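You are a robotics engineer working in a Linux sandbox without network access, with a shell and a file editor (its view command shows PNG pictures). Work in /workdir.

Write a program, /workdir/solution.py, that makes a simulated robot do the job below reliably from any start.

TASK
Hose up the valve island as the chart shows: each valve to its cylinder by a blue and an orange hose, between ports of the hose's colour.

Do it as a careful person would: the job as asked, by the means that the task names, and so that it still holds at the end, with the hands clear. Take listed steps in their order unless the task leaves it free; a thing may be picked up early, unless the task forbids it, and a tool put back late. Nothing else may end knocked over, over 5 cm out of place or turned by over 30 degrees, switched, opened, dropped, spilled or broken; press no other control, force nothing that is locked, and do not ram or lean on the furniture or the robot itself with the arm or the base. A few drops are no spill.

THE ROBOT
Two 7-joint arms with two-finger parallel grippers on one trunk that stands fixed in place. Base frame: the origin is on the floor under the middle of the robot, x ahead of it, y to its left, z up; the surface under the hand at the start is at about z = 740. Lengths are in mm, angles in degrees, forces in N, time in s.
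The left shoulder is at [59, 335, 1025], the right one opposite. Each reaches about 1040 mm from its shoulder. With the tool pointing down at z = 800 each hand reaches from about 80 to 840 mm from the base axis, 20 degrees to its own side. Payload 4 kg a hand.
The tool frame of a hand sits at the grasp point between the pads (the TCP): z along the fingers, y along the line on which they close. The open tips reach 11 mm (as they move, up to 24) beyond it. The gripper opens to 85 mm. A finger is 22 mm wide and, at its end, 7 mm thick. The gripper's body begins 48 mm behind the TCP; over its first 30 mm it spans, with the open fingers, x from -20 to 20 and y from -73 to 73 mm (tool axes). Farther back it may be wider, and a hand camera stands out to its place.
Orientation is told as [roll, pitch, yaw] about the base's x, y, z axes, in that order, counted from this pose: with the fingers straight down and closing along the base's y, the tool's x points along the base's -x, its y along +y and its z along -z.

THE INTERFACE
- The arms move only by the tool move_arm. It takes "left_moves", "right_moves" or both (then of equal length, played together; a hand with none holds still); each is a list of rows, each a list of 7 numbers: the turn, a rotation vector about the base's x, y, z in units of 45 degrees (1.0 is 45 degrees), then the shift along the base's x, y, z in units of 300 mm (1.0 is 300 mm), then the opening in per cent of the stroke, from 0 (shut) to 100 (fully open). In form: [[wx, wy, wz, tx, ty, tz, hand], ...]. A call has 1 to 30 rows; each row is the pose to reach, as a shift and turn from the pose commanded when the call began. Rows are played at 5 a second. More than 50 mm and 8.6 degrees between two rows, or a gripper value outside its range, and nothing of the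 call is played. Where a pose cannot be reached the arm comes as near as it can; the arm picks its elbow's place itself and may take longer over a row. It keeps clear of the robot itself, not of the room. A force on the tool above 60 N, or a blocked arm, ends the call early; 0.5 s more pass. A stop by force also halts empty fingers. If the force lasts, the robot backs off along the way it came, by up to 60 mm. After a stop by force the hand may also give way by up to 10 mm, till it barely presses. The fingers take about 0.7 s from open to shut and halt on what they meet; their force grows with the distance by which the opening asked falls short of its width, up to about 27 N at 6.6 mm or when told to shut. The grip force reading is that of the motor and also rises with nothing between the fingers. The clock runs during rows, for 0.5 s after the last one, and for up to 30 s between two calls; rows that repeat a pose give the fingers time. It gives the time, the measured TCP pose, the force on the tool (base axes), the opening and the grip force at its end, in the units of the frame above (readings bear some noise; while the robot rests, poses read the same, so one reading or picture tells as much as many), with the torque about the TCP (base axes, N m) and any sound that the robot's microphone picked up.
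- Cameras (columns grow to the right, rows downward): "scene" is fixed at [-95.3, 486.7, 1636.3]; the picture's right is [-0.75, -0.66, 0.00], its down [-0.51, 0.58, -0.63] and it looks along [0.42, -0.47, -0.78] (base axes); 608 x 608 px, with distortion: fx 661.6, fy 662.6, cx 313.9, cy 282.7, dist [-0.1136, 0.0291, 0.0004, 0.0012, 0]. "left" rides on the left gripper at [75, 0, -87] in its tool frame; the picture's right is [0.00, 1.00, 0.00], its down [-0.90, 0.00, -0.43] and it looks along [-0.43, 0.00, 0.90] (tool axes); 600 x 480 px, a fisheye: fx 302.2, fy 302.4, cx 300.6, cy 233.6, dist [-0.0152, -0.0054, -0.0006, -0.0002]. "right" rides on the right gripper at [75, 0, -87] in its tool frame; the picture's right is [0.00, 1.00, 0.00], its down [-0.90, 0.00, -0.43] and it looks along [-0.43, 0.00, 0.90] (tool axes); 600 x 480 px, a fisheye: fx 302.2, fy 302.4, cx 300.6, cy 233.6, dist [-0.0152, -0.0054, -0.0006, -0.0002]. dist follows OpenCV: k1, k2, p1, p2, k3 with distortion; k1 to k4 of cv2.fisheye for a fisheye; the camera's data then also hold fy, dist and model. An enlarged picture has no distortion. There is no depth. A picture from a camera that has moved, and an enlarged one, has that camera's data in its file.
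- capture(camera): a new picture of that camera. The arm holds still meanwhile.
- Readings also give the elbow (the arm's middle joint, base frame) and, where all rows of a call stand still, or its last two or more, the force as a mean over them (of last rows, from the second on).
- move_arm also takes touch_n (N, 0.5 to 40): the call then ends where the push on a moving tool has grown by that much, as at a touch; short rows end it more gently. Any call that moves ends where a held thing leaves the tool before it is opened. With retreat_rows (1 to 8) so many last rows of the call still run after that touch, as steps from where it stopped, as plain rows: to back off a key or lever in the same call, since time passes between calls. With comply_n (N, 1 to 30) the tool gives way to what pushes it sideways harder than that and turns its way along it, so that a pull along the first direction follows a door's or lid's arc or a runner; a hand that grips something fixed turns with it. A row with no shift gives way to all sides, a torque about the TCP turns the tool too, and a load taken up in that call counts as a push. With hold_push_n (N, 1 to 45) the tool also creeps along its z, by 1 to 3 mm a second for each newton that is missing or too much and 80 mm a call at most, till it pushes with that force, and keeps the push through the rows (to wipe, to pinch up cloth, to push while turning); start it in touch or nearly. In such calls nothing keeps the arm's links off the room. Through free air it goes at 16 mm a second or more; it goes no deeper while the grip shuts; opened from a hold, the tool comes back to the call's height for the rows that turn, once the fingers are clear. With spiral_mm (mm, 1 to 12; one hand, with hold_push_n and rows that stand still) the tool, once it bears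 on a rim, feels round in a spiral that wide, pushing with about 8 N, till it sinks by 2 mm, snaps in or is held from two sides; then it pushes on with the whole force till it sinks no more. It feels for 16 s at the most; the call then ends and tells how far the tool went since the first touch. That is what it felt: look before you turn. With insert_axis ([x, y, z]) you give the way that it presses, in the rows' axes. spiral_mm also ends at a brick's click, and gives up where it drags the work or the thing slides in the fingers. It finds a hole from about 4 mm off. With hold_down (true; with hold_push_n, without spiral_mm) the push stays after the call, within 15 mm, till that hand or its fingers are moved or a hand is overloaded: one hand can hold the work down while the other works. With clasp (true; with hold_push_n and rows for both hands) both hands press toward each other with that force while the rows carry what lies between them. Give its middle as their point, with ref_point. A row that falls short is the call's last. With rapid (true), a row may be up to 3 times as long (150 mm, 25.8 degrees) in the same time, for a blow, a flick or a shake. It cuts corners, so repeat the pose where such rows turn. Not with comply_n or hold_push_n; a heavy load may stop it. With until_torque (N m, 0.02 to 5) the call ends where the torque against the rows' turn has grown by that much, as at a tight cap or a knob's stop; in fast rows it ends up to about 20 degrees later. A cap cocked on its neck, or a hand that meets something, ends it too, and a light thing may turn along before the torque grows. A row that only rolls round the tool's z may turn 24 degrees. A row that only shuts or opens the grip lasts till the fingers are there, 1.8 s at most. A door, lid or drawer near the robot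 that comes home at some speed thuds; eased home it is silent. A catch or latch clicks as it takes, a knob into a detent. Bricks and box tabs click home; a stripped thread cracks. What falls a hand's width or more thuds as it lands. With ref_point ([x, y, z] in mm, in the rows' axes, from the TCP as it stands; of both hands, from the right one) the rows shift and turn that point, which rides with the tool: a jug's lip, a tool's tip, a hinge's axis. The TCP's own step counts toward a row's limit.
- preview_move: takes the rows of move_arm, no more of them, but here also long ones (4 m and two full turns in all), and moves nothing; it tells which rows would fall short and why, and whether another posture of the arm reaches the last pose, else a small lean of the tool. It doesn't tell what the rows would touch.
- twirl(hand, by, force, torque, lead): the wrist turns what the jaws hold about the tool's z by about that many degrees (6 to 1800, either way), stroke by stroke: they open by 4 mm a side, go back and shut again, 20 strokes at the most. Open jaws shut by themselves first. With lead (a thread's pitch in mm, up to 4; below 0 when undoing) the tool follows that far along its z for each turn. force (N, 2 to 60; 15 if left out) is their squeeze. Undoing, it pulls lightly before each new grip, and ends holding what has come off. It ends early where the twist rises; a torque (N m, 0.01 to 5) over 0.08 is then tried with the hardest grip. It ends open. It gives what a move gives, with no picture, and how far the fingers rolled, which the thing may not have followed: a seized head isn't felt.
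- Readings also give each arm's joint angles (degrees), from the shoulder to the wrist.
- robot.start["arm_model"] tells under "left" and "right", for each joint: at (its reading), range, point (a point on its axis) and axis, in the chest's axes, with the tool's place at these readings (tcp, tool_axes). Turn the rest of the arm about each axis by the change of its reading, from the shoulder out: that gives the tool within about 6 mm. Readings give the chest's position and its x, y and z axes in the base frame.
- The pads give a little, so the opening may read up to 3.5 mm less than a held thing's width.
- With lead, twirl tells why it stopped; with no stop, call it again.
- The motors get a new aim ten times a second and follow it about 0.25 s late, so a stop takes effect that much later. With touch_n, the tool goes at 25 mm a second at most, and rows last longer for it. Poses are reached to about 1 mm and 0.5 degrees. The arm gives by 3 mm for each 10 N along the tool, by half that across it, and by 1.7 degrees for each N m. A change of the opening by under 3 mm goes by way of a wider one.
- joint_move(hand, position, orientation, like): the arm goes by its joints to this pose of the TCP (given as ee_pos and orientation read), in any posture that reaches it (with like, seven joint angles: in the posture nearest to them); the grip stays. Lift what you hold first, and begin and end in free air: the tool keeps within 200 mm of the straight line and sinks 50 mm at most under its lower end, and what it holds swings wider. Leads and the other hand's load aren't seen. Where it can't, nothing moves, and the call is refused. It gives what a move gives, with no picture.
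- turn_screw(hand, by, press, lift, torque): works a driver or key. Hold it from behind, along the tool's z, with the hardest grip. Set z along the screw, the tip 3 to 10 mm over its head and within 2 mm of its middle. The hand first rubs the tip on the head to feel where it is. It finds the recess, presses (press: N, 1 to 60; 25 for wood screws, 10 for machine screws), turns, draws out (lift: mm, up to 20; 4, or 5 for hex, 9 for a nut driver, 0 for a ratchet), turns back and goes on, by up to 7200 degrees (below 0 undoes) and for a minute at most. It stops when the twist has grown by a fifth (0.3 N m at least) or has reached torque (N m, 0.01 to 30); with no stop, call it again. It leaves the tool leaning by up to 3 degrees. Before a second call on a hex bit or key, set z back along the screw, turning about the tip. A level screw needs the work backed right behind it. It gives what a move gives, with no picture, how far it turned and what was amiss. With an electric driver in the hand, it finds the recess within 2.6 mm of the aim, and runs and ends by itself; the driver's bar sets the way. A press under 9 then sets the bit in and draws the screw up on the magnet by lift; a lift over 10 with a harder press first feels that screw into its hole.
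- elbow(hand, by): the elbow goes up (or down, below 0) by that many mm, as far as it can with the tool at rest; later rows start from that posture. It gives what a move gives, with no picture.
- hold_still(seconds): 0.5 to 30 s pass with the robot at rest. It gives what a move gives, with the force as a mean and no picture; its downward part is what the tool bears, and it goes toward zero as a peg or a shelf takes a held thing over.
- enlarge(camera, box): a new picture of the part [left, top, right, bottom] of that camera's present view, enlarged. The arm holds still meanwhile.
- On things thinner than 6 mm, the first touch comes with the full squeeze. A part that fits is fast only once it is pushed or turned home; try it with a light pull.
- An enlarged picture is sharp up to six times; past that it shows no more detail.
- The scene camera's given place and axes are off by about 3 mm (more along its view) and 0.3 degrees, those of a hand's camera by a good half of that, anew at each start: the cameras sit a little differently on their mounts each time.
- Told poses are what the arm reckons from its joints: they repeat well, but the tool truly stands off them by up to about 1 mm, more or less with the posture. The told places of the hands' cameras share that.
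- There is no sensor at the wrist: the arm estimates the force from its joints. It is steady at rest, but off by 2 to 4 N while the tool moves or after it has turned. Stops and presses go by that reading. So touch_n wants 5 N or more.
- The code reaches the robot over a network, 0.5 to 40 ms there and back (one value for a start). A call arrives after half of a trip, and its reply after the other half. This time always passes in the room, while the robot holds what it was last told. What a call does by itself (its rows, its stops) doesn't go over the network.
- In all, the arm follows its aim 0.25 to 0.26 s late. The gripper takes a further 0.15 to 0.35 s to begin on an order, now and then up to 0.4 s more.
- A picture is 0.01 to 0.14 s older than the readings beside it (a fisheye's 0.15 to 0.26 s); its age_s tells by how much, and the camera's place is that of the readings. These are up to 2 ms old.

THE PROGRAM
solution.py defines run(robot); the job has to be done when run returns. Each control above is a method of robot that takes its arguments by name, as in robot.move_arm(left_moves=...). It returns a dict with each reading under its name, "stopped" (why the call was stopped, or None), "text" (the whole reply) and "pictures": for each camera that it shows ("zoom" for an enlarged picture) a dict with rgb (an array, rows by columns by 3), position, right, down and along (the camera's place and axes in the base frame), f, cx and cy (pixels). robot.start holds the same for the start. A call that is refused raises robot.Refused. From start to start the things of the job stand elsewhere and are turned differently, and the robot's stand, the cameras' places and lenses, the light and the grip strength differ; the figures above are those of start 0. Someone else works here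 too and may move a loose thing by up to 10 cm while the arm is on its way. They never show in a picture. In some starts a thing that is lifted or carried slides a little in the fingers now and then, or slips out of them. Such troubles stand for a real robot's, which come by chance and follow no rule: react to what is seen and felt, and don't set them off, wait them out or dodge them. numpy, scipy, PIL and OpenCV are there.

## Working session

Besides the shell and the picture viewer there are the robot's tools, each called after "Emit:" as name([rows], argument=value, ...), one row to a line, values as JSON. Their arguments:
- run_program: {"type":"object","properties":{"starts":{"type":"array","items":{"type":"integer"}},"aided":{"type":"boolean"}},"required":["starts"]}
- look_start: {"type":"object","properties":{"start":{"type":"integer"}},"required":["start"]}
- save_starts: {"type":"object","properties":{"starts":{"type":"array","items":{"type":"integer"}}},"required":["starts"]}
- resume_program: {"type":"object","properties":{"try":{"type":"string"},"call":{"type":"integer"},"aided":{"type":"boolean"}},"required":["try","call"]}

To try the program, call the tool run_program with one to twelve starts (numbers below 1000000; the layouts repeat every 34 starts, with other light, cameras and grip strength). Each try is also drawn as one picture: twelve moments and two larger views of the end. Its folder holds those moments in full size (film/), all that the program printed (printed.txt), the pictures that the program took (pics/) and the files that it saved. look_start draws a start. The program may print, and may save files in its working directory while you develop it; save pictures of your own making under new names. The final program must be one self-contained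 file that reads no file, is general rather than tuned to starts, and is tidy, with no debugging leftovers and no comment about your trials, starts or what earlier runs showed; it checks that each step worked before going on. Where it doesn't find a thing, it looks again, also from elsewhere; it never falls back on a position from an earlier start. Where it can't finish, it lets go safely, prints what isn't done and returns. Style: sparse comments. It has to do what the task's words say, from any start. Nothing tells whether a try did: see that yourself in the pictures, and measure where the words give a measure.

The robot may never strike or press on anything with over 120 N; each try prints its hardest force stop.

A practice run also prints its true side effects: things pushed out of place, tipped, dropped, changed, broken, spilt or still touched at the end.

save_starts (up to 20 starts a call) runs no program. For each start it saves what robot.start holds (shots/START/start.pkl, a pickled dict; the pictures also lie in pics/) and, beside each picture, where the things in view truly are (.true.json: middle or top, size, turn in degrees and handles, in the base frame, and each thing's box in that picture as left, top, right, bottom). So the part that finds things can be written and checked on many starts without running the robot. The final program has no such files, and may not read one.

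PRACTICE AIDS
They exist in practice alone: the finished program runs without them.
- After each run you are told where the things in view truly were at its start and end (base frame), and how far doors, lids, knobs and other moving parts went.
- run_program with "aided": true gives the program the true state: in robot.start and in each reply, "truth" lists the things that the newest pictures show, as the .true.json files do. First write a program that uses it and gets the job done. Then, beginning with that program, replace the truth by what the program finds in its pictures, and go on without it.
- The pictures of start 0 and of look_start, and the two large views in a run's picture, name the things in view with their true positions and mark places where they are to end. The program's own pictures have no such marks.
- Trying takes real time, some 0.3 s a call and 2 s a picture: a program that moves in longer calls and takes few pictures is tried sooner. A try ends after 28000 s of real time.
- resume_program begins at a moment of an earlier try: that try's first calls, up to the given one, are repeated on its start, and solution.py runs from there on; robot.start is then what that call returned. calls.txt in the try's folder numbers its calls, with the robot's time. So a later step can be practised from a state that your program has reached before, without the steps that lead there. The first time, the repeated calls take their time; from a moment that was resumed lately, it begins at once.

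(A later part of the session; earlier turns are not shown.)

```bash
cd /workdir; cat src/c_ports.py src/d_plan.py src/f_chart.py src/g_hold.py src/z_rec.py
```

```text
class Grid:
    """A level raster in which rows run against ahead and columns against left."""

    def __init__(self, origin, ahead, ahead_span, left_span, size):
        self.origin, self.ahead, self.left = level(origin), ahead, np.cross(UP, ahead)
        self.top, self.edge, self.size = ahead_span[1], left_span[1], size
        self.shape = (int(np.ptp(ahead_span) / size), int(np.ptp(left_span) / size))

    def point(self, rows, columns, z):
        a = self.top - np.asarray(rows, float)[..., None] * self.size
        b = self.edge - np.asarray(columns, float)[..., None] * self.size
        return self.origin + a * self.ahead + b * self.left + z * UP

    def points(self, z):
        return self.point(*np.indices(self.shape), z)


def peaks(score, least, apart):
    top = (score == ndimage.maximum_filter(score, apart)) & (score > least)
    found = []
    for at in sorted(np.argwhere(top), key=lambda at: -score[tuple(at)]):
        if all(norm(at - other) > apart / 2 for other in found):
            found.append(at)
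    return found


def find_rings(view, colour, z):
    """Middles of the coloured rings that the view shows at height z."""
    grid = Grid(np.zeros(3), heading(0), (300, 900), (-750, 450), 1.0)
    tint = view.sample(view.tint(colour), grid.points(z))
    r = np.hypot(*np.mgrid[-15:16, -15:16])
    zones = (r > RING_INNER + 0.5) & (r < RING_OUTER - 0.5), r < RING_INNER - 2, (r > RING_OUTER + 2) & (r < 15)
    ring, hole, outside = (cv2.filter2D(tint, -1, (zone / zone.sum()).astype(np.float32)) for zone in zones)
    score = np.minimum(ring - hole, ring - 2 * outside)
    return [grid.point(*at, z) for at in peaks(score, 0.15, 21)]


def ring_middle(view, colour, guess):
    """Middle of the ring near guess, or None unless all of the ring shows."""
    angles = np.radians(np.arange(0, 360, 10))
    spokes = np.stack([np.cos(angles), np.sin(angles), 0 * angles], -1)
    radii = np.arange(2.5, 14.5, 0.25)
    for _ in range(5):
        points = guess + spokes[:, None] * radii[:, None]
        tint = view.sample(view.tint(colour), points)
        height = tint.max(1)
        if height.min() < 0.3 or not view.shows(points).all():
            return None
        weight = np.clip(tint - 0.35 * height[:, None], 0, None)
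        radius = weight @ radii / weight.sum(1)
        shift = 2 * (radius[:, None] * spokes).mean(0)
        guess = guess + shift
    if radius.std() > 0.6 or abs(radius.mean() - (RING_INNER + RING_OUTER) / 2) > 1.3:
        return None
    return guess


def find_port_pairs(views, z):
    """The (orange, blue) port pairs that stand in one line, from left to right."""
    rings = {}
    for colour in ("orange", "blue"):
        groups = []
        for p in (p for view in views for p in find_rings(view, colour, z)):
            group = next((g for g in groups if norm(g[0] - p) < 15), None)
            groups.append([p]) if group is None else group.append(p)
        rings[colour] = [np.mean(g, 0) for g in groups]
    pairs = np.array([(o, b) for o in rings["orange"] for b in rings["blue"]
                      if abs(norm(b - o) - ROW_GAP) < 5]).reshape(-1, 2, 3)
    best = pairs[:0]
    for a, b in itertools.combinations(pairs, 2):
        ahead = unit(np.cross(a[0] - b[0], UP))
        ahead *= np.sign(ahead @ (a[1] - a[0]))
        line = pairs[(np.abs((pairs[:, 0] - a[0]) @ ahead) < 6) & (unit(pairs[:, 1] - pairs[:, 0]) @ ahead > 0.97)]
        best = max(best, line, key=len)
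    return best[np.argsort(-best[:, 0, 1])]


def calibrate(views, pairs):
    """Fits the ports and both cameras' mounts to the views (hand, view); gives them and each port's count."""
    ports = pairs.reshape(-1, 3).copy()
    n = len(ports)
    fix = np.zeros((2, 6))
    for _ in range(3):
        seen = []
        for hand, view in views:
            fixed = View(view.picture, view.tool, fix[HANDS.index(hand)])
            middles = [ring_middle(fixed, ("orange", "blue")[i % 2], p) for i, p in enumerate(ports)]
            index = [i for i, m in enumerate(middles) if m is not None]
            seen.append((index, fixed.pixel(np.reshape([middles[i] for i in index], (-1, 3)))))

        def unpack(x):
            return np.column_stack([x[:2 * n].reshape(n, 2), np.full(n, x[2 * n])]), x[2 * n + 1:].reshape(-1, 6)

        def misfit(x):
            places, shifts = unpack(x)
            sizes = [(norm(places[1::2] - places[::2]).mean() - ROW_GAP) / 0.01, (places[0, 2] - TABLE - BLOCK_HEIGHT) / 0.6]
            out = [sizes, (shifts[:2] / [1.5, 1.5, 1.5, 0.2, 0.2, 0.2]).ravel(),
                   (shifts[2:] / [0.4, 0.4, 0.4, 0.06, 0.06, 0.06]).ravel(), (places - ports).ravel() / 30]
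            for k, ((hand, view), (index, pixels)) in enumerate(zip(views, seen)):
                moved = View(view.picture, view.tool, shifts[HANDS.index(hand)] + shifts[2 + k])
                out.append((moved.pixel(places[index]) - pixels).ravel() / 0.25)
            return np.concatenate(out)

        guess = np.concatenate([ports[:, :2].ravel(), ports[:1, 2], fix.ravel(), np.zeros(6 * len(views))])
        guess = least_squares(misfit, guess, method="lm").x
        fit = least_squares(misfit, guess, loss="soft_l1", f_scale=2.0, x_scale="jac", max_nfev=15)
        ports, shifts = unpack(fit.x)
        fix = shifts[:2]
    counts = np.bincount([i for index, _ in seen for i in index], minlength=n)
    dbg("calibration", np.std(fit.fun[-2 * counts.sum():]) * 0.25, shifts[2:, :3].std(0), counts)
    return ports.reshape(-1, 2, 3), dict(zip(HANDS, fix)), counts


def box_distance(points, low, high):
    """Signed distance from the points to the nearest of the boxes."""
    out = np.maximum(low - points[..., None, :], points[..., None, :] - high)
    return (norm(np.maximum(out, 0)) + np.minimum(out.max(-1), 0)).min(-1)


def finger_reach(opening):
    return 24.0 - 13.0 * (max(opening - 10.0, 0.0) / 75.0) ** 2


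def hand_balls(opening):
    """The hand as balls (x, y, z, radius) in the tool frame."""
    y, tip = opening / 2, finger_reach(opening)
    half = [(x, y + 3.5, tip - back, 3.5) for x in (-7.5, 0, 7.5) for back in (3.5, 11, 19)]
    half += [(x, y + 7, tip - back, 7) for x in (-5, 5) for back in (27, 37)]
    half += [(0, y + 13, tip - 52, 14), (0, 0.5 * y + 20, -52, 21), (0, 0.3 * y + 46, -68, 19), (55, 25, -165, 32)]
    middle = [(0, 0, -92, 42), (0, 0, -125, 42), (83, 0, -99, 25), (60, 0, -115, 25), (-52, 0, -115, 28)]
    middle += [(0, 0, z, 50) for z in (-170, -220, -270, -310)]
    return np.array(half + [(a, -b, c, r) for a, b, c, r in half] + middle, float)


class Bench:
    """The plate with its ports and what stands around it; local axes are ahead, left and up."""

    def __init__(self, pairs):
        self.pairs = pairs
        flat = (pairs - pairs.mean(0))[..., :2].reshape(-1, 2)
        left = np.linalg.svd(flat)[2][0]
        self.left = np.append(left * np.sign(left[1]), 0.0)
        self.ahead = np.cross(self.left, UP)
        self.axes = np.array([self.ahead, self.left, UP])
        across = pairs[:, 0] @ self.left
        first = int(np.argmin(across[:-2] - across[2:]))
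        self.valves = [first, first + 1, first + 2]
        self.cylinders = [i for i in range(len(pairs)) if i not in self.valves]
        self.origin = level(pairs[first + 1, 0])
        self.top = pairs[..., 2].mean()
        self.table = self.top - BLOCK_HEIGHT
        self.filled, self.arches, self.clutter = set(), [], np.zeros((0, 3))

    def local(self, points):
        return (np.asarray(points, float) - self.origin) @ self.axes.T

    def world(self, ahead, left, z):
        return self.origin + np.array([ahead, left, z]) @ self.axes

    def port(self, key):
        return self.pairs[key[0], ("orange", "blue").index(key[1])]

    def side(self, first, second):
        return np.sign((self.port(second) - self.port(first)) @ self.left)

    def solid_distance(self, points):
        u = self.local(self.pairs[:, 0])[:, 1]
        boxes = [(-53, u.min() - 50, 0, 66, u.max() + 52, self.table + PLATE_HEIGHT)]
        boxes += [(-36, left - 30, 0, 82, left + 30, self.top) for left in u]
        for ahead, left, _ in (self.local(self.port(key)) for key in self.filled):
            boxes.append((ahead - 8, left - 8, 0, ahead + 8, left + 8, self.top + BODY + COLLAR))
        boxes, p = np.array(boxes), self.local(points)
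        ahead, left, height = p[..., 0], p[..., 1], p[..., 2] - self.table
        chart = np.maximum(np.maximum(0.89 * (80 - ahead) + 0.45 * height, height - 285), np.abs(left) - 450)
        return np.min([box_distance(p, boxes[:, :3], boxes[:, 3:]), height, chart, 800 - left, 440 - ahead], 0)

    def add_arch(self, first, second):
        a, b = (self.port(key) + (BODY + COLLAR) * UP for key in (first, second))
        t = np.linspace(0, np.pi, 30)[:, None]
        rise = np.sqrt(max(HOSE ** 2 - norm(b - a) ** 2, 0)) * 0.4
        self.arches.append(a + (b - a) * (1 - np.cos(t)) / 2 + rise * np.sin(t) * UP)

    def arch_distance(self, points):
        if not self.arches:
            return np.full(points.shape[:-1], 1e3)
        return cKDTree(np.vstack(self.arches)).query(points)[0]


class Planner:
    """Rates paths of a hand by how the arm would follow them, and takes the arm to where they begin."""

    TRUNK = (np.array([[-85, -425, 820], [-70, -70, 0], [-20, -35, 0], [-90, -170, 1480]], float),
             np.array([[145, 425, 897], [90, 70, 897], [60, 35, 1500], [150, 170, 1800]], float))
    COMFORT = np.array([55.0, 15.0, 35.0, 12.0, 25.0, 15.0, 25.0])

    def __init__(self, rig):
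        self.rig, self.bench = rig, None
        start = rig.robot.start
        self.arms = {h: Arm(start["arm_model"][h], start) for h in HANDS}
        self.seeds = np.random.default_rng(0).uniform(-1, 1, (120, 7)) * [120, 60, 120, 30, 170, 100, 170]
        self.seeds += [0, 25, 0, 95, 0, 0, 0]
        self.parked = {}

    def limbs(self, hand, q):
        """Points along the upper arm, the forearm and the hand."""
        tcp, _, points, _ = self.arms[hand].forward(q)
        t = np.array([0.25, 0.5, 0.75, 1.0])[:, None]
        ends = points[:, 1], points[:, 3], points[:, 5], tcp + 0.2 * (points[:, 5] - tcp)
        return np.concatenate([a[:, None] + (b - a)[:, None] * t for a, b in zip(ends, ends[1:])], 1)

    def strain(self, hand, q, other=None):
        """The cost of postures: joints near their ends and links near things."""
        arm, peer = self.arms[hand], HANDS[hand == "left"]
        margin = np.minimum(q - arm.low, arm.high - q)
        limbs = self.limbs(hand, q)
        peer_limbs = self.limbs(peer, (self.rig.joints(peer) if other is None else other)[None])[0]
        posts = np.array([self.arms[h].points[1] - z * UP for h in HANDS for z in (0, 80)])
        own = np.concatenate([limbs[:, :4], np.broadcast_to(posts, (len(q), 4, 3))], 1)
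        gaps = [box_distance(limbs[:, 1:], *self.TRUNK).min(1) - 55,
                norm(limbs[:, :, None] - peer_limbs).min((1, 2)) - 135,
                norm(limbs[:, 7:, None] - own[:, None]).min((1, 2)) - 115]
        if self.bench:
            gaps.append(self.bench.solid_distance(limbs[:, :9]).min(1) - 65)
        gap = np.min(gaps, 0)
        cost = (np.maximum(1 - margin / self.COMFORT, 0) ** 2).sum(1) * 10 + np.maximum(1 - gap / 50, 0) ** 2 * 10
        cost += np.maximum(1150 - limbs[:, 3, 2], 0) / 40
        return np.where((margin.min(1) < 1) | (gap < 0), np.inf, cost)

    def postures(self, hand, pose):
        """Different postures of the arm that reach the pose."""
        seeds = np.vstack([self.rig.joints(hand), self.seeds])
        q, short = self.arms[hand].approach(seeds, *pose, rounds=22)
        kept = []
        for one in q[short < 1]:
            if all(np.abs(one - other).max() > 18 for other in kept):
                kept.append(one)
        return np.array(kept).reshape(-1, 7)

    @staticmethod
    def sampled(paths, step=35.0, swing=7.0):
        """Paths with equally many waypoints as arrays of finely spaced poses."""
        p = np.array([[pose[0] for pose in path] for path in paths])
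        r = np.array([[pose[1] for pose in path] for path in paths])
        places, turns = [p[:, 0]], [r[:, 0]]
        for k in range(p.shape[1] - 1):
            shift = p[:, k + 1] - p[:, k]
            w = Rotation.from_matrix(r[:, k + 1] @ r[:, k].transpose(0, 2, 1)).as_rotvec(degrees=True)
            n = int(np.ceil(max(norm(shift).max() / step, norm(w).max() / swing, 1)))
            for t in np.arange(1, n + 1) / n:
                places.append(p[:, k] + t * shift)
                turns.append(Rotation.from_rotvec(t * w, degrees=True).as_matrix() @ r[:, k])
        return np.stack(places, 1), np.stack(turns, 1)

    def hand_cost(self, paths, opening):
        """Per path, the cost of the hand's nearness to solid things and to laid hoses."""
        if self.bench is None:
            return np.zeros(len(paths))
        p, r = self.sampled(paths, 15.0)
        balls = hand_balls(opening)
        centres = p[:, :, None] + np.einsum("nkij,bj->nkbi", r, balls[:, :3])
        gap = np.array([(self.bench.solid_distance(c) - balls[:, 3]).min() for c in centres])
        brush = np.maximum(8 - (self.bench.arch_distance(centres) - balls[:, 3]).min((1, 2)), 0)
        return np.where(gap < 0, np.inf, brush ** 2 / 60)

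    def follow(self, hand, paths, q, which, other=None):
        """Runs posture q[i] along paths[which[i]]; gives the costs and the last postures."""
        p, r = self.sampled(paths)
        q, worst = q.copy(), np.zeros(len(q))
        for k in range(p.shape[1]):
            live = np.flatnonzero(np.isfinite(worst))
            if not len(live):
                break
            new, short = self.arms[hand].approach(q[live], p[which[live], k], r[which[live], k])
            jump = np.maximum(np.abs(new - q[live]).max(1) - 15, 0) / 4
            cost = np.where(short > 6, np.inf, self.strain(hand, new, other) + jump)
            q[live], worst[live] = new, np.maximum(worst[live], cost)
        return worst, q

    def choose(self, hand, opening, beginning, endings, extra):
        """The best (cost, index of the ending, first posture) for paths that begin alike; None if there is none."""
        other, base = self.parked[HANDS[hand == "left"]], self.hand_cost([beginning], opening)[0]
        starts = self.postures(hand, beginning[0]) if np.isfinite(base) else []
        if not len(starts):
            return None
        early, middles = self.follow(hand, [beginning], starts, np.zeros(len(starts), int), other)
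        paths = [beginning[-1:] + ending for ending in endings]
        which, first = np.indices((len(paths), len(starts))).reshape(2, -1)[:, np.tile(np.isfinite(early), len(paths))]
        if not len(which):
            return None
        late, _ = self.follow(hand, paths, middles[first], which, other)
        total = base + np.maximum(early[first], late) + np.array(extra)[which]
        total += np.abs(starts[first] - self.rig.joints(hand)).max(1) / 200
        best, tried = (np.inf,), set()
        for i in np.argsort(total):
            if total[i] < best[0] and which[i] not in tried:
                tried.add(which[i])
                cost = total[i] + self.hand_cost([paths[which[i]]], opening)[0]
                best = min(best, (cost, which[i], starts[first[i]]), key=lambda b: b[0])
        return best if len(best) > 1 else None

    def direct(self, hand, paths):
        """Costs and last postures for following each path from where the arm is."""
        paths = [[self.rig.pose(hand)] + list(path) for path in paths]
        q = np.tile(self.rig.joints(hand), (len(paths), 1))
        worst, q = self.follow(hand, paths, q, np.arange(len(paths)))
        return worst + self.hand_cost(paths, self.rig.opening[hand]), q

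    def swing_is_clear(self, hand, start, goal):
        q = start + np.linspace(0, 1, 25)[:, None] * (goal - start)
        tcp, tool, _, _ = self.arms[hand].forward(q)
        limbs = self.limbs(hand, q)
        if self.bench is None:
            return True
        balls = hand_balls(self.rig.opening[hand])
        centres = tcp[:, None] + np.einsum("kij,bj->kbi", tool, balls[:, :3])
        gap = np.minimum(self.bench.solid_distance(centres), self.bench.arch_distance(centres)) - balls[:, 3]
        return gap[1:].min() > 10 and self.bench.solid_distance(limbs).min() > 62

    def swing(self, hand, q, pose=None):
        """Takes the arm to posture q by its joints."""
        if not self.swing_is_clear(hand, self.rig.joints(hand), q):
            return False
        p, r = pose or [x[0] for x in self.arms[hand].forward(q[None])[:2]]
        angles = Rotation.from_matrix(r @ DOWN_POSE).as_euler("xyz", degrees=True)
        try:
            self.rig.call("joint_move", hand=hand, position=p.tolist(), orientation=angles.tolist(), like=q.tolist())
        except self.rig.robot.Refused:
            return False
        return norm(self.rig.pose(hand)[0] - p) < 8

    def go(self, hand, pose, posture=None):
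        """Takes an empty hand through free air to the pose, in that posture if one is given."""
        cost, q = self.direct(hand, [[pose]])
        if cost[0] < 6 and (posture is None or np.abs(q[0] - posture).max() < 8):
            if self.rig.move(hand, [pose], step=48, swing=8.3) is None:
                return True
        if posture is None:
            q = self.postures(hand, pose)
            cost = self.strain(hand, q) + np.abs(q - self.rig.joints(hand)).max(1) / 60 if len(q) else []
            choices = [q[i] for i in np.argsort(cost)[:4] if np.isfinite(cost[i])]
        else:
            choices = [posture]
        if any(self.swing(hand, q, pose) for q in choices):
            return True
        if not choices or hand not in self.parked or not self.swing(hand, self.parked[hand]):
            return False
        return any(self.swing(hand, q, pose) for q in choices)

    def choose_parking(self):
        for hand in HANDS:
            pose = np.array([300.0, 410.0 * SIDE[hand], 1220.0]), attitude(180)
            q = self.postures(hand, pose)
            self.parked[hand] = q[np.argmin(np.abs(q[:, 2:5:2]).sum(1) + np.abs(q[:, 0]) + np.abs(q[:, 6]))]

    def is_parked(self, hand):
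        return np.abs(self.rig.joints(hand) - self.parked[hand]).max() < 25

    def park(self, hand):
        """Takes the hand up and to its own side, out of the other's way."""
        goal = self.parked[hand]
        if self.is_parked(hand) or self.swing(hand, goal):
            return True
        p, r = (x[0] for x in self.arms[hand].forward(goal[None])[:2])
        here, tool = self.rig.pose(hand)
        upright = attitude(bearing(tool[:, 1]) - 90)
        ways = [[(np.array([*at[:2], max(here[2], z)]), turned)]
                for z in (1100, 1200) for at in (here, (here + p) / 2, p) for turned in (tool, upright)]
        costs, ends = self.direct(hand, ways)
        for i in np.argsort(costs):
            if np.isfinite(costs[i]) and self.swing_is_clear(hand, ends[i], goal):
                self.rig.move(hand, ways[i], step=48)
                break
        return self.swing(hand, goal) or self.go(hand, (p, r))

    def viewing_pose(self, hand, eye, target, yaw):
        """The pose from which the camera at eye has the target in the part that the fingers leave free."""
        picture = self.rig.robot.start["pictures"][hand]
        start = self.rig.start_pose[hand]
        mount = start[1].T @ (picture["position"] - start[0])
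        sight = start[1].T @ unit(picture["along"] - 0.33 * np.array(picture["down"]))
        r = attitude(yaw)
        r = Rotation.align_vectors([unit(target - eye)], [r @ sight])[0].as_matrix() @ r
        return eye - r @ mount, r

    def view_from(self, hand, eyes, target, yaws=range(0, 360, 30)):
        """Takes the hand's camera to the first of the eyes that it can reach, aimed at the target."""
        for eye in eyes:
            poses = [self.viewing_pose(hand, eye, target, yaw) for yaw in yaws]
            poses.sort(key=lambda pose: norm(between(pose[1], self.rig.pose(hand)[1])))
            cost = self.direct(hand, [[pose] for pose in poses])[0] + np.arange(len(poses)) * 0.5
            best = int(np.argmin(cost))
            order = [best] if cost[best] < 6 else range(len(poses))
            free = self.hand_cost([[pose] for pose in poses], self.rig.opening[hand]) == 0
            if any(free[i] and self.go(hand, poses[i]) for i in order):
                return True
        return False


def read_chart(job):
    b = job.bench
    c = b.cylinders
    return list(zip(b.valves, (c[1], c[2], c[0])))


class Hold:
    """How the fingers hold a plug: its middle, its axis and its back, in the tool frame."""

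    def __init__(self, centre, axis, back):
        self.centre, self.axis, self.back = (np.array(v, float) for v in (centre, axis, back))
        self.axes = np.array([self.axis, np.cross(self.back, self.axis), self.back])

    def pose(self, centre, axis, back=UP):
        back = unit(back - (back @ axis) * axis)
        r = np.column_stack([axis, np.cross(back, axis), back]) @ self.axes
        return centre - r @ self.centre, r

    def path(self, legs):
        return [self.pose(*at) for leg in legs for at in leg]

    def insertion(self, port, back):
        """The poses before the port, high and low over it, in it and out of the plug's way."""
        seat = port + BODY / 2 * UP
        return [self.pose(seat + d, -UP, back) for d in
                ((STEM + 18) * UP + 65 * back, (STEM + 14) * UP, (STEM + 3) * UP, 0 * UP, 42 * back + 20 * UP)]


def slanted_hold(degrees):
    """The fingers lean over the hose, with one corner just off the table and the other just short of the plug's face."""
    axis, back = turn([0, 1, 0], -degrees) @ [1, 0, 0], turn([0, 1, 0], -degrees) @ -UP
    return Hold(axis * (CORNER @ axis - BODY / 2 + 1.5) + back * (CORNER * [-1, 1, 1] @ back + FLATS / 2 - 0.9), axis, back)


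# Slanted fingers leave the plug's tip and hose free; upright ones only serve to move a plug on the table.
CORNER = np.array([11.0, 0.0, 24.0])
SLANTED = [slanted_hold(30), slanted_hold(43)]
UPRIGHT = [Hold([0, 0, 18], [sign, 0, 0], [0, 0, -1]) for sign in (1, -1)]
LEANS = (-50, -25, 0, 25, 50)


def raised(pose, height):
    return pose[0] + height * UP, pose[1]


def finger_room(pose, obstacles, opening):
    """The least gap between the obstacles and the fingers as they come down and shut."""
    near = obstacles[norm(obstacles[:, :3] - pose[0]) < 90]
    if not len(near):
        return 20.0
    p = (near[:, :3] - pose[0]) @ pose[1]
    p[:, 1] = np.abs(p[:, 1])
    tip = finger_reach(CORNERS)
    low = np.array([[-11, CORNERS / 2 + 0.5, tip - 22], [-11, CORNERS / 2 + 0.5, -40]])
    high = np.array([[11, opening / 2 + 7, tip], [11, opening / 2 + 14, tip - 22]])
    return min((box_distance(p, low, high) - near[:, 3]).min(), 20.0)


def place_cost(bench, places, clutter):
    """How poor these places are for a plug that is to be picked up there."""
    cost = (np.maximum(np.abs(bench.local(places)[:, 0] + 178) - 30, 0) / 15) ** 2
    if len(clutter):
        cost += np.maximum(55 - cKDTree(clutter[:, :2]).query(places[:, :2])[0], 0) / 6
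    return cost


def best_apart(costs, places, count, apart):
    chosen = []
    for i in np.argsort(costs):
        if len(chosen) < count and all(norm(places[i] - places[j]) > apart for j in chosen):
            chosen.append(i)
    return chosen


def hoist(bench, plug, tail):
    """Legs of (middle, axis) for a plug to peel its hose off the table, till the other end hangs free."""
    ahead, left, _ = bench.local(tail + 60 * unit(plug.centre - tail))
    top, start = bench.world(np.clip(ahead, -200, -130), left, 0), level(plug.centre)
    axis = unit(level(plug.axis) + 1e-3 * bench.left)
    path = [(start + t * (top - start) + (bench.table + h * HANGING) * UP, axis)
            for t, h in ((0.16, 0.47), (0.52, 0.76), (1, 0.87), (1, 1))]
    return [path[:-1], path[-1:]]


def lay_down(bench, start, rest, inward):
    """Ways, turning either way round, for a plug to lower its hanging hose so that the other end comes to lie at rest."""
    over, touching, *laying = [(rest + s * inward + (bench.table + h) * UP, inward)
                               for s, h in ((20, HANGING), (25, 328), (100, 305), (170, 280))]
    swing = wrap(bearing(inward) - bearing(start[1]))
    swings = [swing] + [swing - 360 * np.sign(swing)] * int(abs(swing) > 125)
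    return [[[((start[0] + over[0]) / 2, turn(UP, a / 2) @ start[1]), over], [touching], laying] for a in swings]


def stand_up(bench, start, port, back):
    """The (middle, axis, back) of a plug as it turns upright on its way to the front of a port."""
    first, last = (Hold(np.zeros(3), *axes).axes.T for axes in ((start[1], unit(UP - start[1][2] * start[1])), (-UP, back)))
    half = Rotation.from_rotvec(between(first, last) / 2, degrees=True).as_matrix() @ first
    end = level(port) + 85 * back + (bench.table + 150) * UP
    return [((start[0] + end) / 2, half[:, 0], half[:, 2]), (end, -UP, back)]

import json as _js
class _Rec:
    def __init__(s, robot):
        s._r = robot; s.Refused = robot.Refused; s.start = robot.start; s.log = [("start", {}, s._pack(robot.start))]; s.t = 0
    def _pack(s, d):
        d = dict(d)
        d['pictures'] = {c: {k: v for k, v in p.items() if k != 'rgb'} for c, p in d.get('pictures', {}).items()}
        if 'time_s' in d: d['text'] = '\n'.join(l for l in d['text'].split('\n') if not l.startswith(('left_', 'right_', 'chest', 'time_s')))
        return d
    def __getattr__(s, name):
        def f(**kw):
            if s.t > CAP and not _state[2]: _state[2] = 1; raise GiveUp('dev cap')
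            try: r = getattr(s._r, name)(**kw)
            except s.Refused as e:
                s.log.append((name, kw, str(e))); dbg('   REFUSED', name, str(e)[:200]); raise
            s.log.append((name, {k: (len(v) if k.endswith('moves') else v) for k, v in kw.items()}, s._pack(r))); s.t = r.get('time_s', s.t); _state[0] = len(s.log) - 1; _state[1] = s.t
            return r
        return f
_state = [0, 0, 0]; CAP = 640
def dbg(*a):
    np.set_printoptions(precision=1, suppress=True, linewidth=220)
    print('[%d %.0fs]' % tuple(_state[:2]), *[round(float(x), 2) if isinstance(x, (float, np.floating)) else x for x in a], file=open('dbg.txt', 'a'))
_run = run
def run(robot):
    r = _Rec(robot)
    try: _run(r)
    finally:
        if not hasattr(type(robot), 'replay'): _js.dump(r.log, open('log.json', 'w'), default=lambda o: o.tolist())

def observe(job, tag):
    job.rig.robot.enlarge(camera="scene", box=[100, 100, 500, 500]); dbg("   obs", tag)
```

```bash
cd /workdir; cat src/e_plugs.py; cat lg.py pics.py st.py
```

```text
class Plug:
    """A plug by the middle of its body and its axis, which points to the tip."""

    def __init__(self, colour, centre, axis, resting=True, outlines=(), misfit=0.0):
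        self.colour, self.centre, self.axis = colour, centre, axis
        self.resting, self.outlines, self.misfit = resting, list(outlines), misfit

    @property
    def tail(self):
        return self.centre - (BODY / 2 + COLLAR) * self.axis


def disc(radius):
    n = int(radius)
    return (np.hypot(*np.mgrid[-n:n + 1, -n:n + 1]) <= radius).astype(np.uint8)


def direction(azimuth, elevation):
    return heading(azimuth) * np.cos(np.radians(elevation)) + UP * np.sin(np.radians(elevation))


def body_corners(x, across=CORNERS):
    """The corners of a plug's body, from its middle, azimuth, elevation and roll; the rear ones come first."""
    axis, side = direction(x[3], x[4]), heading(x[3] + 90)
    angles = np.radians(np.arange(30, 360, 60) + x[5])[:, None]
    spokes = np.cos(angles) * side + np.sin(angles) * direction(x[3], x[4] + 90)
    return np.vstack([x[:3] + end * (BODY / 2 - BEVEL + cut) * axis + (across / 2 - 1.15 * cut) * spokes
                      for end in (-1, 1) for cut in (0.0, BEVEL)])


def held_marks(x):
    """The body's corners, its width being x[6], and then the ends of the collar's two edges as seen from the back."""
    axes = np.array([direction(x[3], x[4]), heading(x[3] + 90), direction(x[3], x[4] + 90)])
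    base, end = -BODY / 2, -BODY / 2 - COLLAR
    marks = np.array([(base, 1.5, 4.0), (base, -1.5, 4.0), (end, -1.2, 2.0), (end, 1.2, 2.0)])
    return np.vstack([body_corners(x, x[6]), x[:3] + marks @ axes])


class Outline:
    """The body of a plug near centre as one view shows it, in mm across the line of sight."""

    WAYS = np.array([heading(a)[:2] for a in range(0, 360, 15)])
    SIZE, HALF = 0.25, 112

    def __init__(self, view, colour, centre):
        self.view, self.colour, self.centre = view, colour, centre
        self.sight, self.range = unit(centre - view.origin), norm(centre - view.origin)
        right = unit(np.cross(view.axes[1], self.sight))
        self.plane = np.array([right, np.cross(self.sight, right)])
        self.blur = np.clip(self.range / 330, 0.45, 1.4)
        steps = np.arange(-self.HALF, self.HALF + 1) * self.SIZE
        points = centre + np.stack(np.meshgrid(steps, steps), -1) @ self.plane
        other = "blue" if colour == "orange" else "orange"
        mask, across = ((view.sample(view.tint(c), points) > 0.5).astype(np.uint8) for c in (colour, other))
        across = cv2.dilate(across, disc(1.2 / self.SIZE))
        mask |= cv2.morphologyEx(mask, cv2.MORPH_CLOSE, disc(4.5 / self.SIZE)) & across
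        core = cv2.morphologyEx(mask, cv2.MORPH_OPEN, disc(4.5 / self.SIZE))
        labels = cv2.connectedComponents(core)[1]
        near = labels[self.HALF - 24:self.HALF + 25, self.HALF - 24:self.HALF + 25]
        self.found = bool(near.any() and view.shows(centre, 15))
        if self.found:
            body = (labels == np.bincount(near[near > 0]).argmax()).astype(np.uint8)
            body = cv2.dilate(body, disc(1.3 / self.SIZE)) & mask
            spots = (np.argwhere(body)[:, ::-1] - self.HALF) * self.SIZE
            self.extent = (spots @ self.WAYS.T).max(0) + 0.3
            self.middle = centre + spots.mean(0) @ self.plane
            self.full = max(np.median(view.sample(view.chroma(colour), points[body > 0][::7])), 0.1)

    def project(self, corners):
        rays = corners - self.view.origin
        return (rays * (self.range / (rays @ self.sight))[:, None]) @ self.plane.T

    def rough_error(self, corners):
        return (self.project(corners) @ self.WAYS.T).max(0) - self.extent

    def edges(self, corners, reach):
        """Looks across the model's outline for the body's edge; gives the samples' errors as a function."""
        spots = self.project(corners)
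        hull = cv2.convexHull(spots[:24].astype(np.float32), returnPoints=False).ravel()
        sides = list(zip(hull, np.roll(hull, -1)))
        if len(spots) > 24:
            sides = [side for side in sides if max(side) >= 12] + 3 * [(25, 24), (27, 26)]
        mixes, normals, pick = [], [], np.eye(len(spots))
        for i, j in sides:
            n = int(norm(spots[j] - spots[i]) / (0.9 * self.blur))
            mixes += [pick[i] + (pick[j] - pick[i]) * k / n for k in range(1, n)]
            normals += [unit(spots[j] - spots[i])[::-1] * [1, -1]] * (n - 1)
        mixes, normals = np.array(mixes), np.array(normals)
        offsets = np.arange(-reach - 1.2 * self.blur, reach + 1.2 * self.blur, self.blur / 6)
        at = self.centre + ((mixes @ spots)[:, None] + normals[:, None] * offsets[:, None]) @ self.plane
        fall = -np.gradient(self.view.sample(self.view.chroma(self.colour), at), axis=1) / self.full
        liking = (np.abs(offsets) <= reach) * (1 - 0.3 * np.abs(offsets) / reach)
        peak = offsets[(ndimage.gaussian_filter1d(fall, 1.5) * liking).argmax(1)]
        fall = np.maximum(fall, 0) ** 2 * (np.abs(offsets - peak[:, None]) < self.blur)
        edge = ((mixes @ spots) * normals).sum(1) + fall @ offsets / (fall.sum(1) + 1e-9)
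        trust = np.clip(np.sqrt(fall).sum(1) / 0.35 - 0.4, 0, 1)
        return lambda moved: ((mixes @ self.project(moved)) * normals).sum(1) - edge, trust


def refine(outlines, shape, x):
    """Fits the numbers x, from which shape makes a body's corners, to the edges; also gives the share of edge missed."""
    x, blur = np.append(x, 0.0), np.mean([o.blur for o in outlines])
    # The last number lets two views disagree across the plane of their lines of sight.
    slack = np.array([[0.5], [-0.5]]) * unit(np.cross(outlines[0].sight, outlines[-1].sight))
    for reach in (3.0, 3.0, 2.0, 1.5 * blur, blur, blur, blur):
        functions, trust = zip(*(o.edges(shape(x[:-1]) + x[-1] * s, reach) for o, s in zip(outlines, slack)))
        errors = [np.concatenate([f(shape(y[:-1]) + y[-1] * s) for f, s in zip(functions, slack)])
                  for y in x + 0.01 * np.eye(len(x) + 1, len(x), -1)]
        slope = (np.array(errors[1:]) - errors[0]).T / 0.01
        weight = np.concatenate(trust) / (1 + (errors[0] / (0.25 * reach)) ** 2) ** 2
        x -= np.linalg.solve(slope.T @ (slope * weight[:, None]) + 0.002 * np.eye(len(x)), slope.T @ (weight * errors[0]))
    return x[:-1], 1 - np.mean(np.concatenate(trust) / (1 + (errors[0] / (0.5 * blur)) ** 2))


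def fit_plug(colour, outlines, centre, table):
    """The plug that has these outlines; one that nearly rests on the table is taken to do so."""
    tries = [np.array([*centre, a, e, 0.0]) for e in (0, 15, 35, 55, 75) for a in range(0, 360, 15 + e // 3)]
    tries.sort(key=lambda x: sum(np.abs(o.rough_error(body_corners(x))).sum() for o in outlines))
    lying = next(x for x in tries if x[4] == 0)
    fits = [refine(outlines, body_corners, x) for x in [lying] + [x for x in tries if x[4]][:2]]
    x, misfit = min(fits, key=lambda fit: fit[1] + abs(fit[0][4]) / 500)
    resting = x[2] - table - FLATS / 2 < 4 + 2 * outlines[0].blur and abs(x[4]) < 22
    dbg_raw = x
    if resting:
        tilt = x[4] * (abs(x[4]) > 7 * max(outlines[0].blur / 0.7, 1))
        z = table + FLATS / 2 + 0.1 * abs(tilt)
        y = refine(outlines, lambda y: body_corners(np.array([*y[:2], z, y[2], tilt, 0])), x[[0, 1, 3]])[0]
        x = np.array([*y[:2], z, y[2], tilt])
    plug = Plug(colour, x[:3], direction(x[3], x[4]), resting, outlines, misfit)
    plug.dbg_raw = dbg_raw
    plug.axis = plug.axis * tip_side(plug)
    return plug


def tip_side(plug):
    """1 if the plug's axis points to its steel stem, -1 if to its hose."""
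    if abs(plug.axis[2]) > 0.8:
        return -np.sign(plug.axis[2])
    along = BODY / 2 + np.linspace(COLLAR + 1.0, STEM - 1.0, 6)
    ends = plug.centre + np.array([1, -1])[:, None, None] * along[:, None] * plug.axis
    front, back = np.mean([o.view.sample(o.view.tint(plug.colour), ends).mean(1) for o in plug.outlines], 0)
    return 1 if back > front else -1


def blob_rays(view, colour, grid, z):
    """Lines of sight to coloured patches that are thicker than a hose."""
    mask = (view.sample(view.tint(colour), grid.points(z)) > 0.5).astype(np.uint8)
    depth = cv2.GaussianBlur(cv2.distanceTransform(mask, cv2.DIST_L2, 5), (0, 0), 1.5) * grid.size
    outlines = [Outline(view, colour, grid.point(*at, z)) for at in peaks(depth, 4.3, int(20 / grid.size))]
    middles = []
    for outline in outlines:
        if outline.found and all(norm(outline.middle - m) > 7 for m in middles):
            middles.append(outline.middle)
    return [unit(m - view.origin) for m in middles]


def find_plugs(views, grid, table):
    """The plugs that two views show, in whatever pose."""
    plugs = []
    for colour in ("blue", "orange"):
        rays = [blob_rays(view, colour, grid, table + FLATS / 2) for view in views]
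        matches = []
        for (i, a), (j, b) in itertools.product(*map(enumerate, rays)):
            s, t = np.linalg.lstsq(np.column_stack([a, -b]), views[1].origin - views[0].origin, rcond=None)[0]
            p, q = views[0].origin + s * a, views[1].origin + t * b
            if norm(p - q) < 5 and -8 < p[2] - table < 190:
                matches.append((abs(p[2] - table - FLATS / 2), i, j, (p + q) / 2))
        used = set()
        for _, i, j, centre in sorted(matches, key=lambda m: m[0]):
            if (0, i) in used or (1, j) in used:
                continue
            outlines = [Outline(view, colour, centre) for view in views]
            if all(o.found for o in outlines):
                plug = fit_plug(colour, outlines, centre, table)
                if plug.misfit < 0.6:
                    plugs.append(plug)
                    used |= {(0, i), (1, j)}
    return plugs


def shared_tint(views, colour, points):
    """The tint at these points in the views that show them, the weakest counting most; -1 if none does."""
    tints = np.array([np.where(v.shows(points), v.sample(v.tint(colour), points), np.nan) for v in views])
    seen = np.isfinite(tints)
    tints = np.minimum(np.where(seen, tints, 0) / 0.65, 1)
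    mean = tints.sum(0) / np.maximum(seen.sum(0), 1)
    return np.where(seen.any(0), 0.5 * mean + 0.5 * np.where(seen, tints, 1).min(0), -1.0)


def trace_hose(views, plug, table):
    """Follows a plug's hose through space; gives its points and their tints."""
    step, width = 5.0, 600
    bends = np.array([[0.0, 0.0]] + [r * heading(a + 100 * r)[:2] for r in (0.06, 0.17, 0.33) for a in range(0, 360, 45)])
    at = plug.tail + np.array(list(itertools.product((-1.0, 0.0, 1.0), (-1.0, 0.0, 1.0), (-2.0, 0.0, 2.0))))
    way, cost, history = np.tile(-plug.axis, (len(at), 1)), np.zeros(len(at)), []
    for _ in range(int(HOSE / step)):
        side = unit(np.cross(way, UP + [0.01, 0.0, 0.0]))
        ways = unit(way[:, None] + bends @ np.stack([side, np.cross(side, way)], 1))
        places = at[:, None] + step * ways
        tint = shared_tint(views, plug.colour, places)
        costs = cost[:, None] + np.where(tint < 0, 0.45, 1 - tint) + np.minimum(8 * norm(bends) ** 2, 1.4 * norm(bends))
        costs += np.maximum(table + 1 - places[..., 2], 0) / 5 + (places[..., 2] - table) / 3000
        order = np.argsort(costs.ravel())[:8 * width]
        cells = np.round(np.hstack([places.reshape(-1, 3)[order] / [2, 2, 4], ways.reshape(-1, 3)[order] / 0.15]))
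        keep = order[np.sort(np.unique(cells @ np.pi ** np.arange(0, 12, 2), return_index=True)[1])[:width]]
        at, way, cost = places.reshape(-1, 3)[keep], ways.reshape(-1, 3)[keep], costs.ravel()[keep]
        history.append((at, keep // len(bends), tint.ravel()[keep]))
    line, tints, i = [], [], 0
    for at, parents, tint in history[::-1]:
        line.insert(0, at[i])
        tints.insert(0, tint[i])
        i = parents[i]
    return np.array(line), np.array(tints)


def without(points, plug, hose=None):
    """Those of the points that lie off the plug and, if it is given, off its hose and that hose's other plug."""
    off, axis = level(points - plug.centre), unit(level(plug.axis))
    keep = (np.abs(off @ axis) > BODY / 2 + 3) | (np.abs(off @ np.cross(UP, axis)) > CORNERS / 2 + 2)
    if hose is not None and len(points):
        keep &= cKDTree(hose[:, :2]).query(points[:, :2])[0] > 5
        keep &= norm(level(points - far_end(hose))) > 22
    return points[keep]


def far_end(hose):
    return hose[-1] + (COLLAR + BODY / 2) * unit(hose[-1] - hose[-4])


class Sight:
    """What pairs of views show: the loose plugs, and the hoses on the table as a cloud of points."""

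    def __init__(self, bench):
        self.bench, self.views, self.plugs, self.clutter = bench, [], [], np.zeros((0, 3))

    def add(self, views, spot, radius, heights=(2.5,)):
        bench = self.bench
        self.views += views
        grid = Grid(spot, bench.ahead, (-radius, radius), (-radius, radius), 1.0)
        ports = bench.pairs.reshape(-1, 3)
        for plug in find_plugs(views, grid, bench.table):
            off = plug.centre - ports
            in_port = (norm(off[:, :2]) < 12) & (off[:, 2] < 8 + 20 * (abs(plug.axis[2]) > 0.7))
            twin = next((p for p in self.plugs if norm(p.centre - plug.centre) < 11), None)
            plug.range = norm(level(plug.centre - spot))
            if not in_port.any() and (twin is None or plug.range < twin.range):
                self.plugs = [p for p in self.plugs if p is not twin] + [plug]

        def in_view(points):
            return views[0].shows(points) & views[1].shows(points) & (np.abs((points - spot) @ bench.axes[:2].T) < radius).all(-1)

        clouds = []
        for points in (grid.points(bench.table + height) for height in heights):
            tint = np.maximum(shared_tint(views, "blue", points), shared_tint(views, "orange", points))
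            clouds.append(points[in_view(points) & (tint > 0.8)])
        self.clutter = np.vstack([self.clutter] + clouds)
        bench.clutter = np.vstack([bench.clutter[~in_view(bench.clutter)], clouds[0]])
        return self

    def obstacles(self, plug):
        """Balls (x, y, z, radius) for all but this plug."""
        points = without(self.clutter, plug)
        balls = [[*(p.centre + t * p.axis), r] for p in self.plugs if norm(p.centre - plug.centre) > 11
                 for t, r in ((-16, 4), (-6, 8), (6, 8), (16, 3.5), (22, 3.5))]
        return np.vstack([np.column_stack([points, np.ones(len(points))]), np.reshape(balls, (-1, 4))])

    def hindrance(self, plug):
        """The cost of taking up this plug as it lies."""
        room = finger_room(SLANTED[0].pose(plug.centre, unit(plug.axis + 1e-3)), self.obstacles(plug), 24)
        return 2 * max(4 - room, 0) + 8 * (not plug.resting)
import sys
from dev import *
L=loadlog(sys.argv[1],False); a,b=int(sys.argv[2]),int(sys.argv[3])
for i,(n,kw,r) in list(enumerate(L))[a:b+1]:
    if isinstance(r,str): print(i,n,kw,r); continue
    h='left' if ('left_moves' in kw or kw.get('hand')=='left' or kw.get('camera')=='left') else 'right'
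    if n in('capture','enlarge'): print(i,n,kw,os.path.basename(list(r['pictures'].values())[0]['file'])); continue
    kw={k:v for k,v in kw.items() if k not in('position','orientation','like')}
    print(i,n,kw,r.get('time_s'),r[h+'_ee_pos'],r[h+'_orientation'],'F',r[h+'_wrist_force'],'w',r[h+'_width'],r[h+'_joint angles'] if len(sys.argv)>4 else '',repr(r['text'][:400]))
import sys
from dev import *
from mont import mont
fs=[];lab=[];C={}
for a in sys.argv[4:]:
    s,i=a.split(':'); i=int(i); run=sys.argv[1]+'_start'+s
    if run not in C: C[run]=loadlog(run,False)
    L=C[run]
    while L[i][0] not in('capture','enlarge'): i-=1
    fs.append(list(L[i][2]['pictures'].values())[0]['file']); lab.append(f"{s}:{i} {L[i][1]['camera']}")
mont(fs,int(sys.argv[2]),'tmp/a.png',float(sys.argv[3]),lab)
# offline state from a run's debug text
from t11 import *
import re,sys,time
def dbgfile(run):
    d='runs/'+run
    return d+'/dbg.txt' if os.path.exists(d+'/dbg.txt') else d+'/printed.txt'
def state(run,call,pics=False):
    L,b,V=calib(run)
    class R: start=L[0][2]; Refused=Exception
    for p in R.start['pictures'].values():
        for k in('position','right','down','along'): p[k]=np.array(p[k])
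    job=Job(R); job.plan.choose_parking(); job.bench=job.plan.bench=b
    for n,kw,r in L[1:call+1]:
        if isinstance(r,dict): job.rig.now.update({k:v for k,v in r.items() if k.startswith(HANDS)})
    lead=cur=None
    for l in open(dbgfile(run)):
        m=re.match(r'\[(\d+) ',l)
        if not m or int(m[1])>call: continue
        m=re.search(r'(LEAD|TRAIL) (\w+) \((\d), .(\w+).\)',l)
        if m: cur=(m[1],(int(m[3]),m[4]))
        if 'obs done' in l:
            b.filled.add(cur[1])
            if cur[0]=='LEAD': lead=cur[1]
            else: b.add_arch(lead,cur[1]); lead=None
    job.lead=lead
    return job,L,V
def partner(key): return {1:4,4:1,2:5,5:2,3:0,0:3}[key[0]],key[1]
def shifts(run):
    out=[];c=[]
    for l in open(dbgfile(run)):
        m=re.search(r'cand \[(.*?)\] \[(.*?)\] \w+ \S+ (\S+)',l)
        if m: c.append((float(m[3]),np.array(m[1].split(),float),np.array(m[2].split(),float)))
        m=re.match(r'\[(\d+) .*(SHIFT|TRAIL)',l)
        if m and c: out.append((int(m[1]),m[2],*min(c,key=lambda x:x[0])[1:]))
        if m or 'LEAD' in l: c=[]
    return out
```

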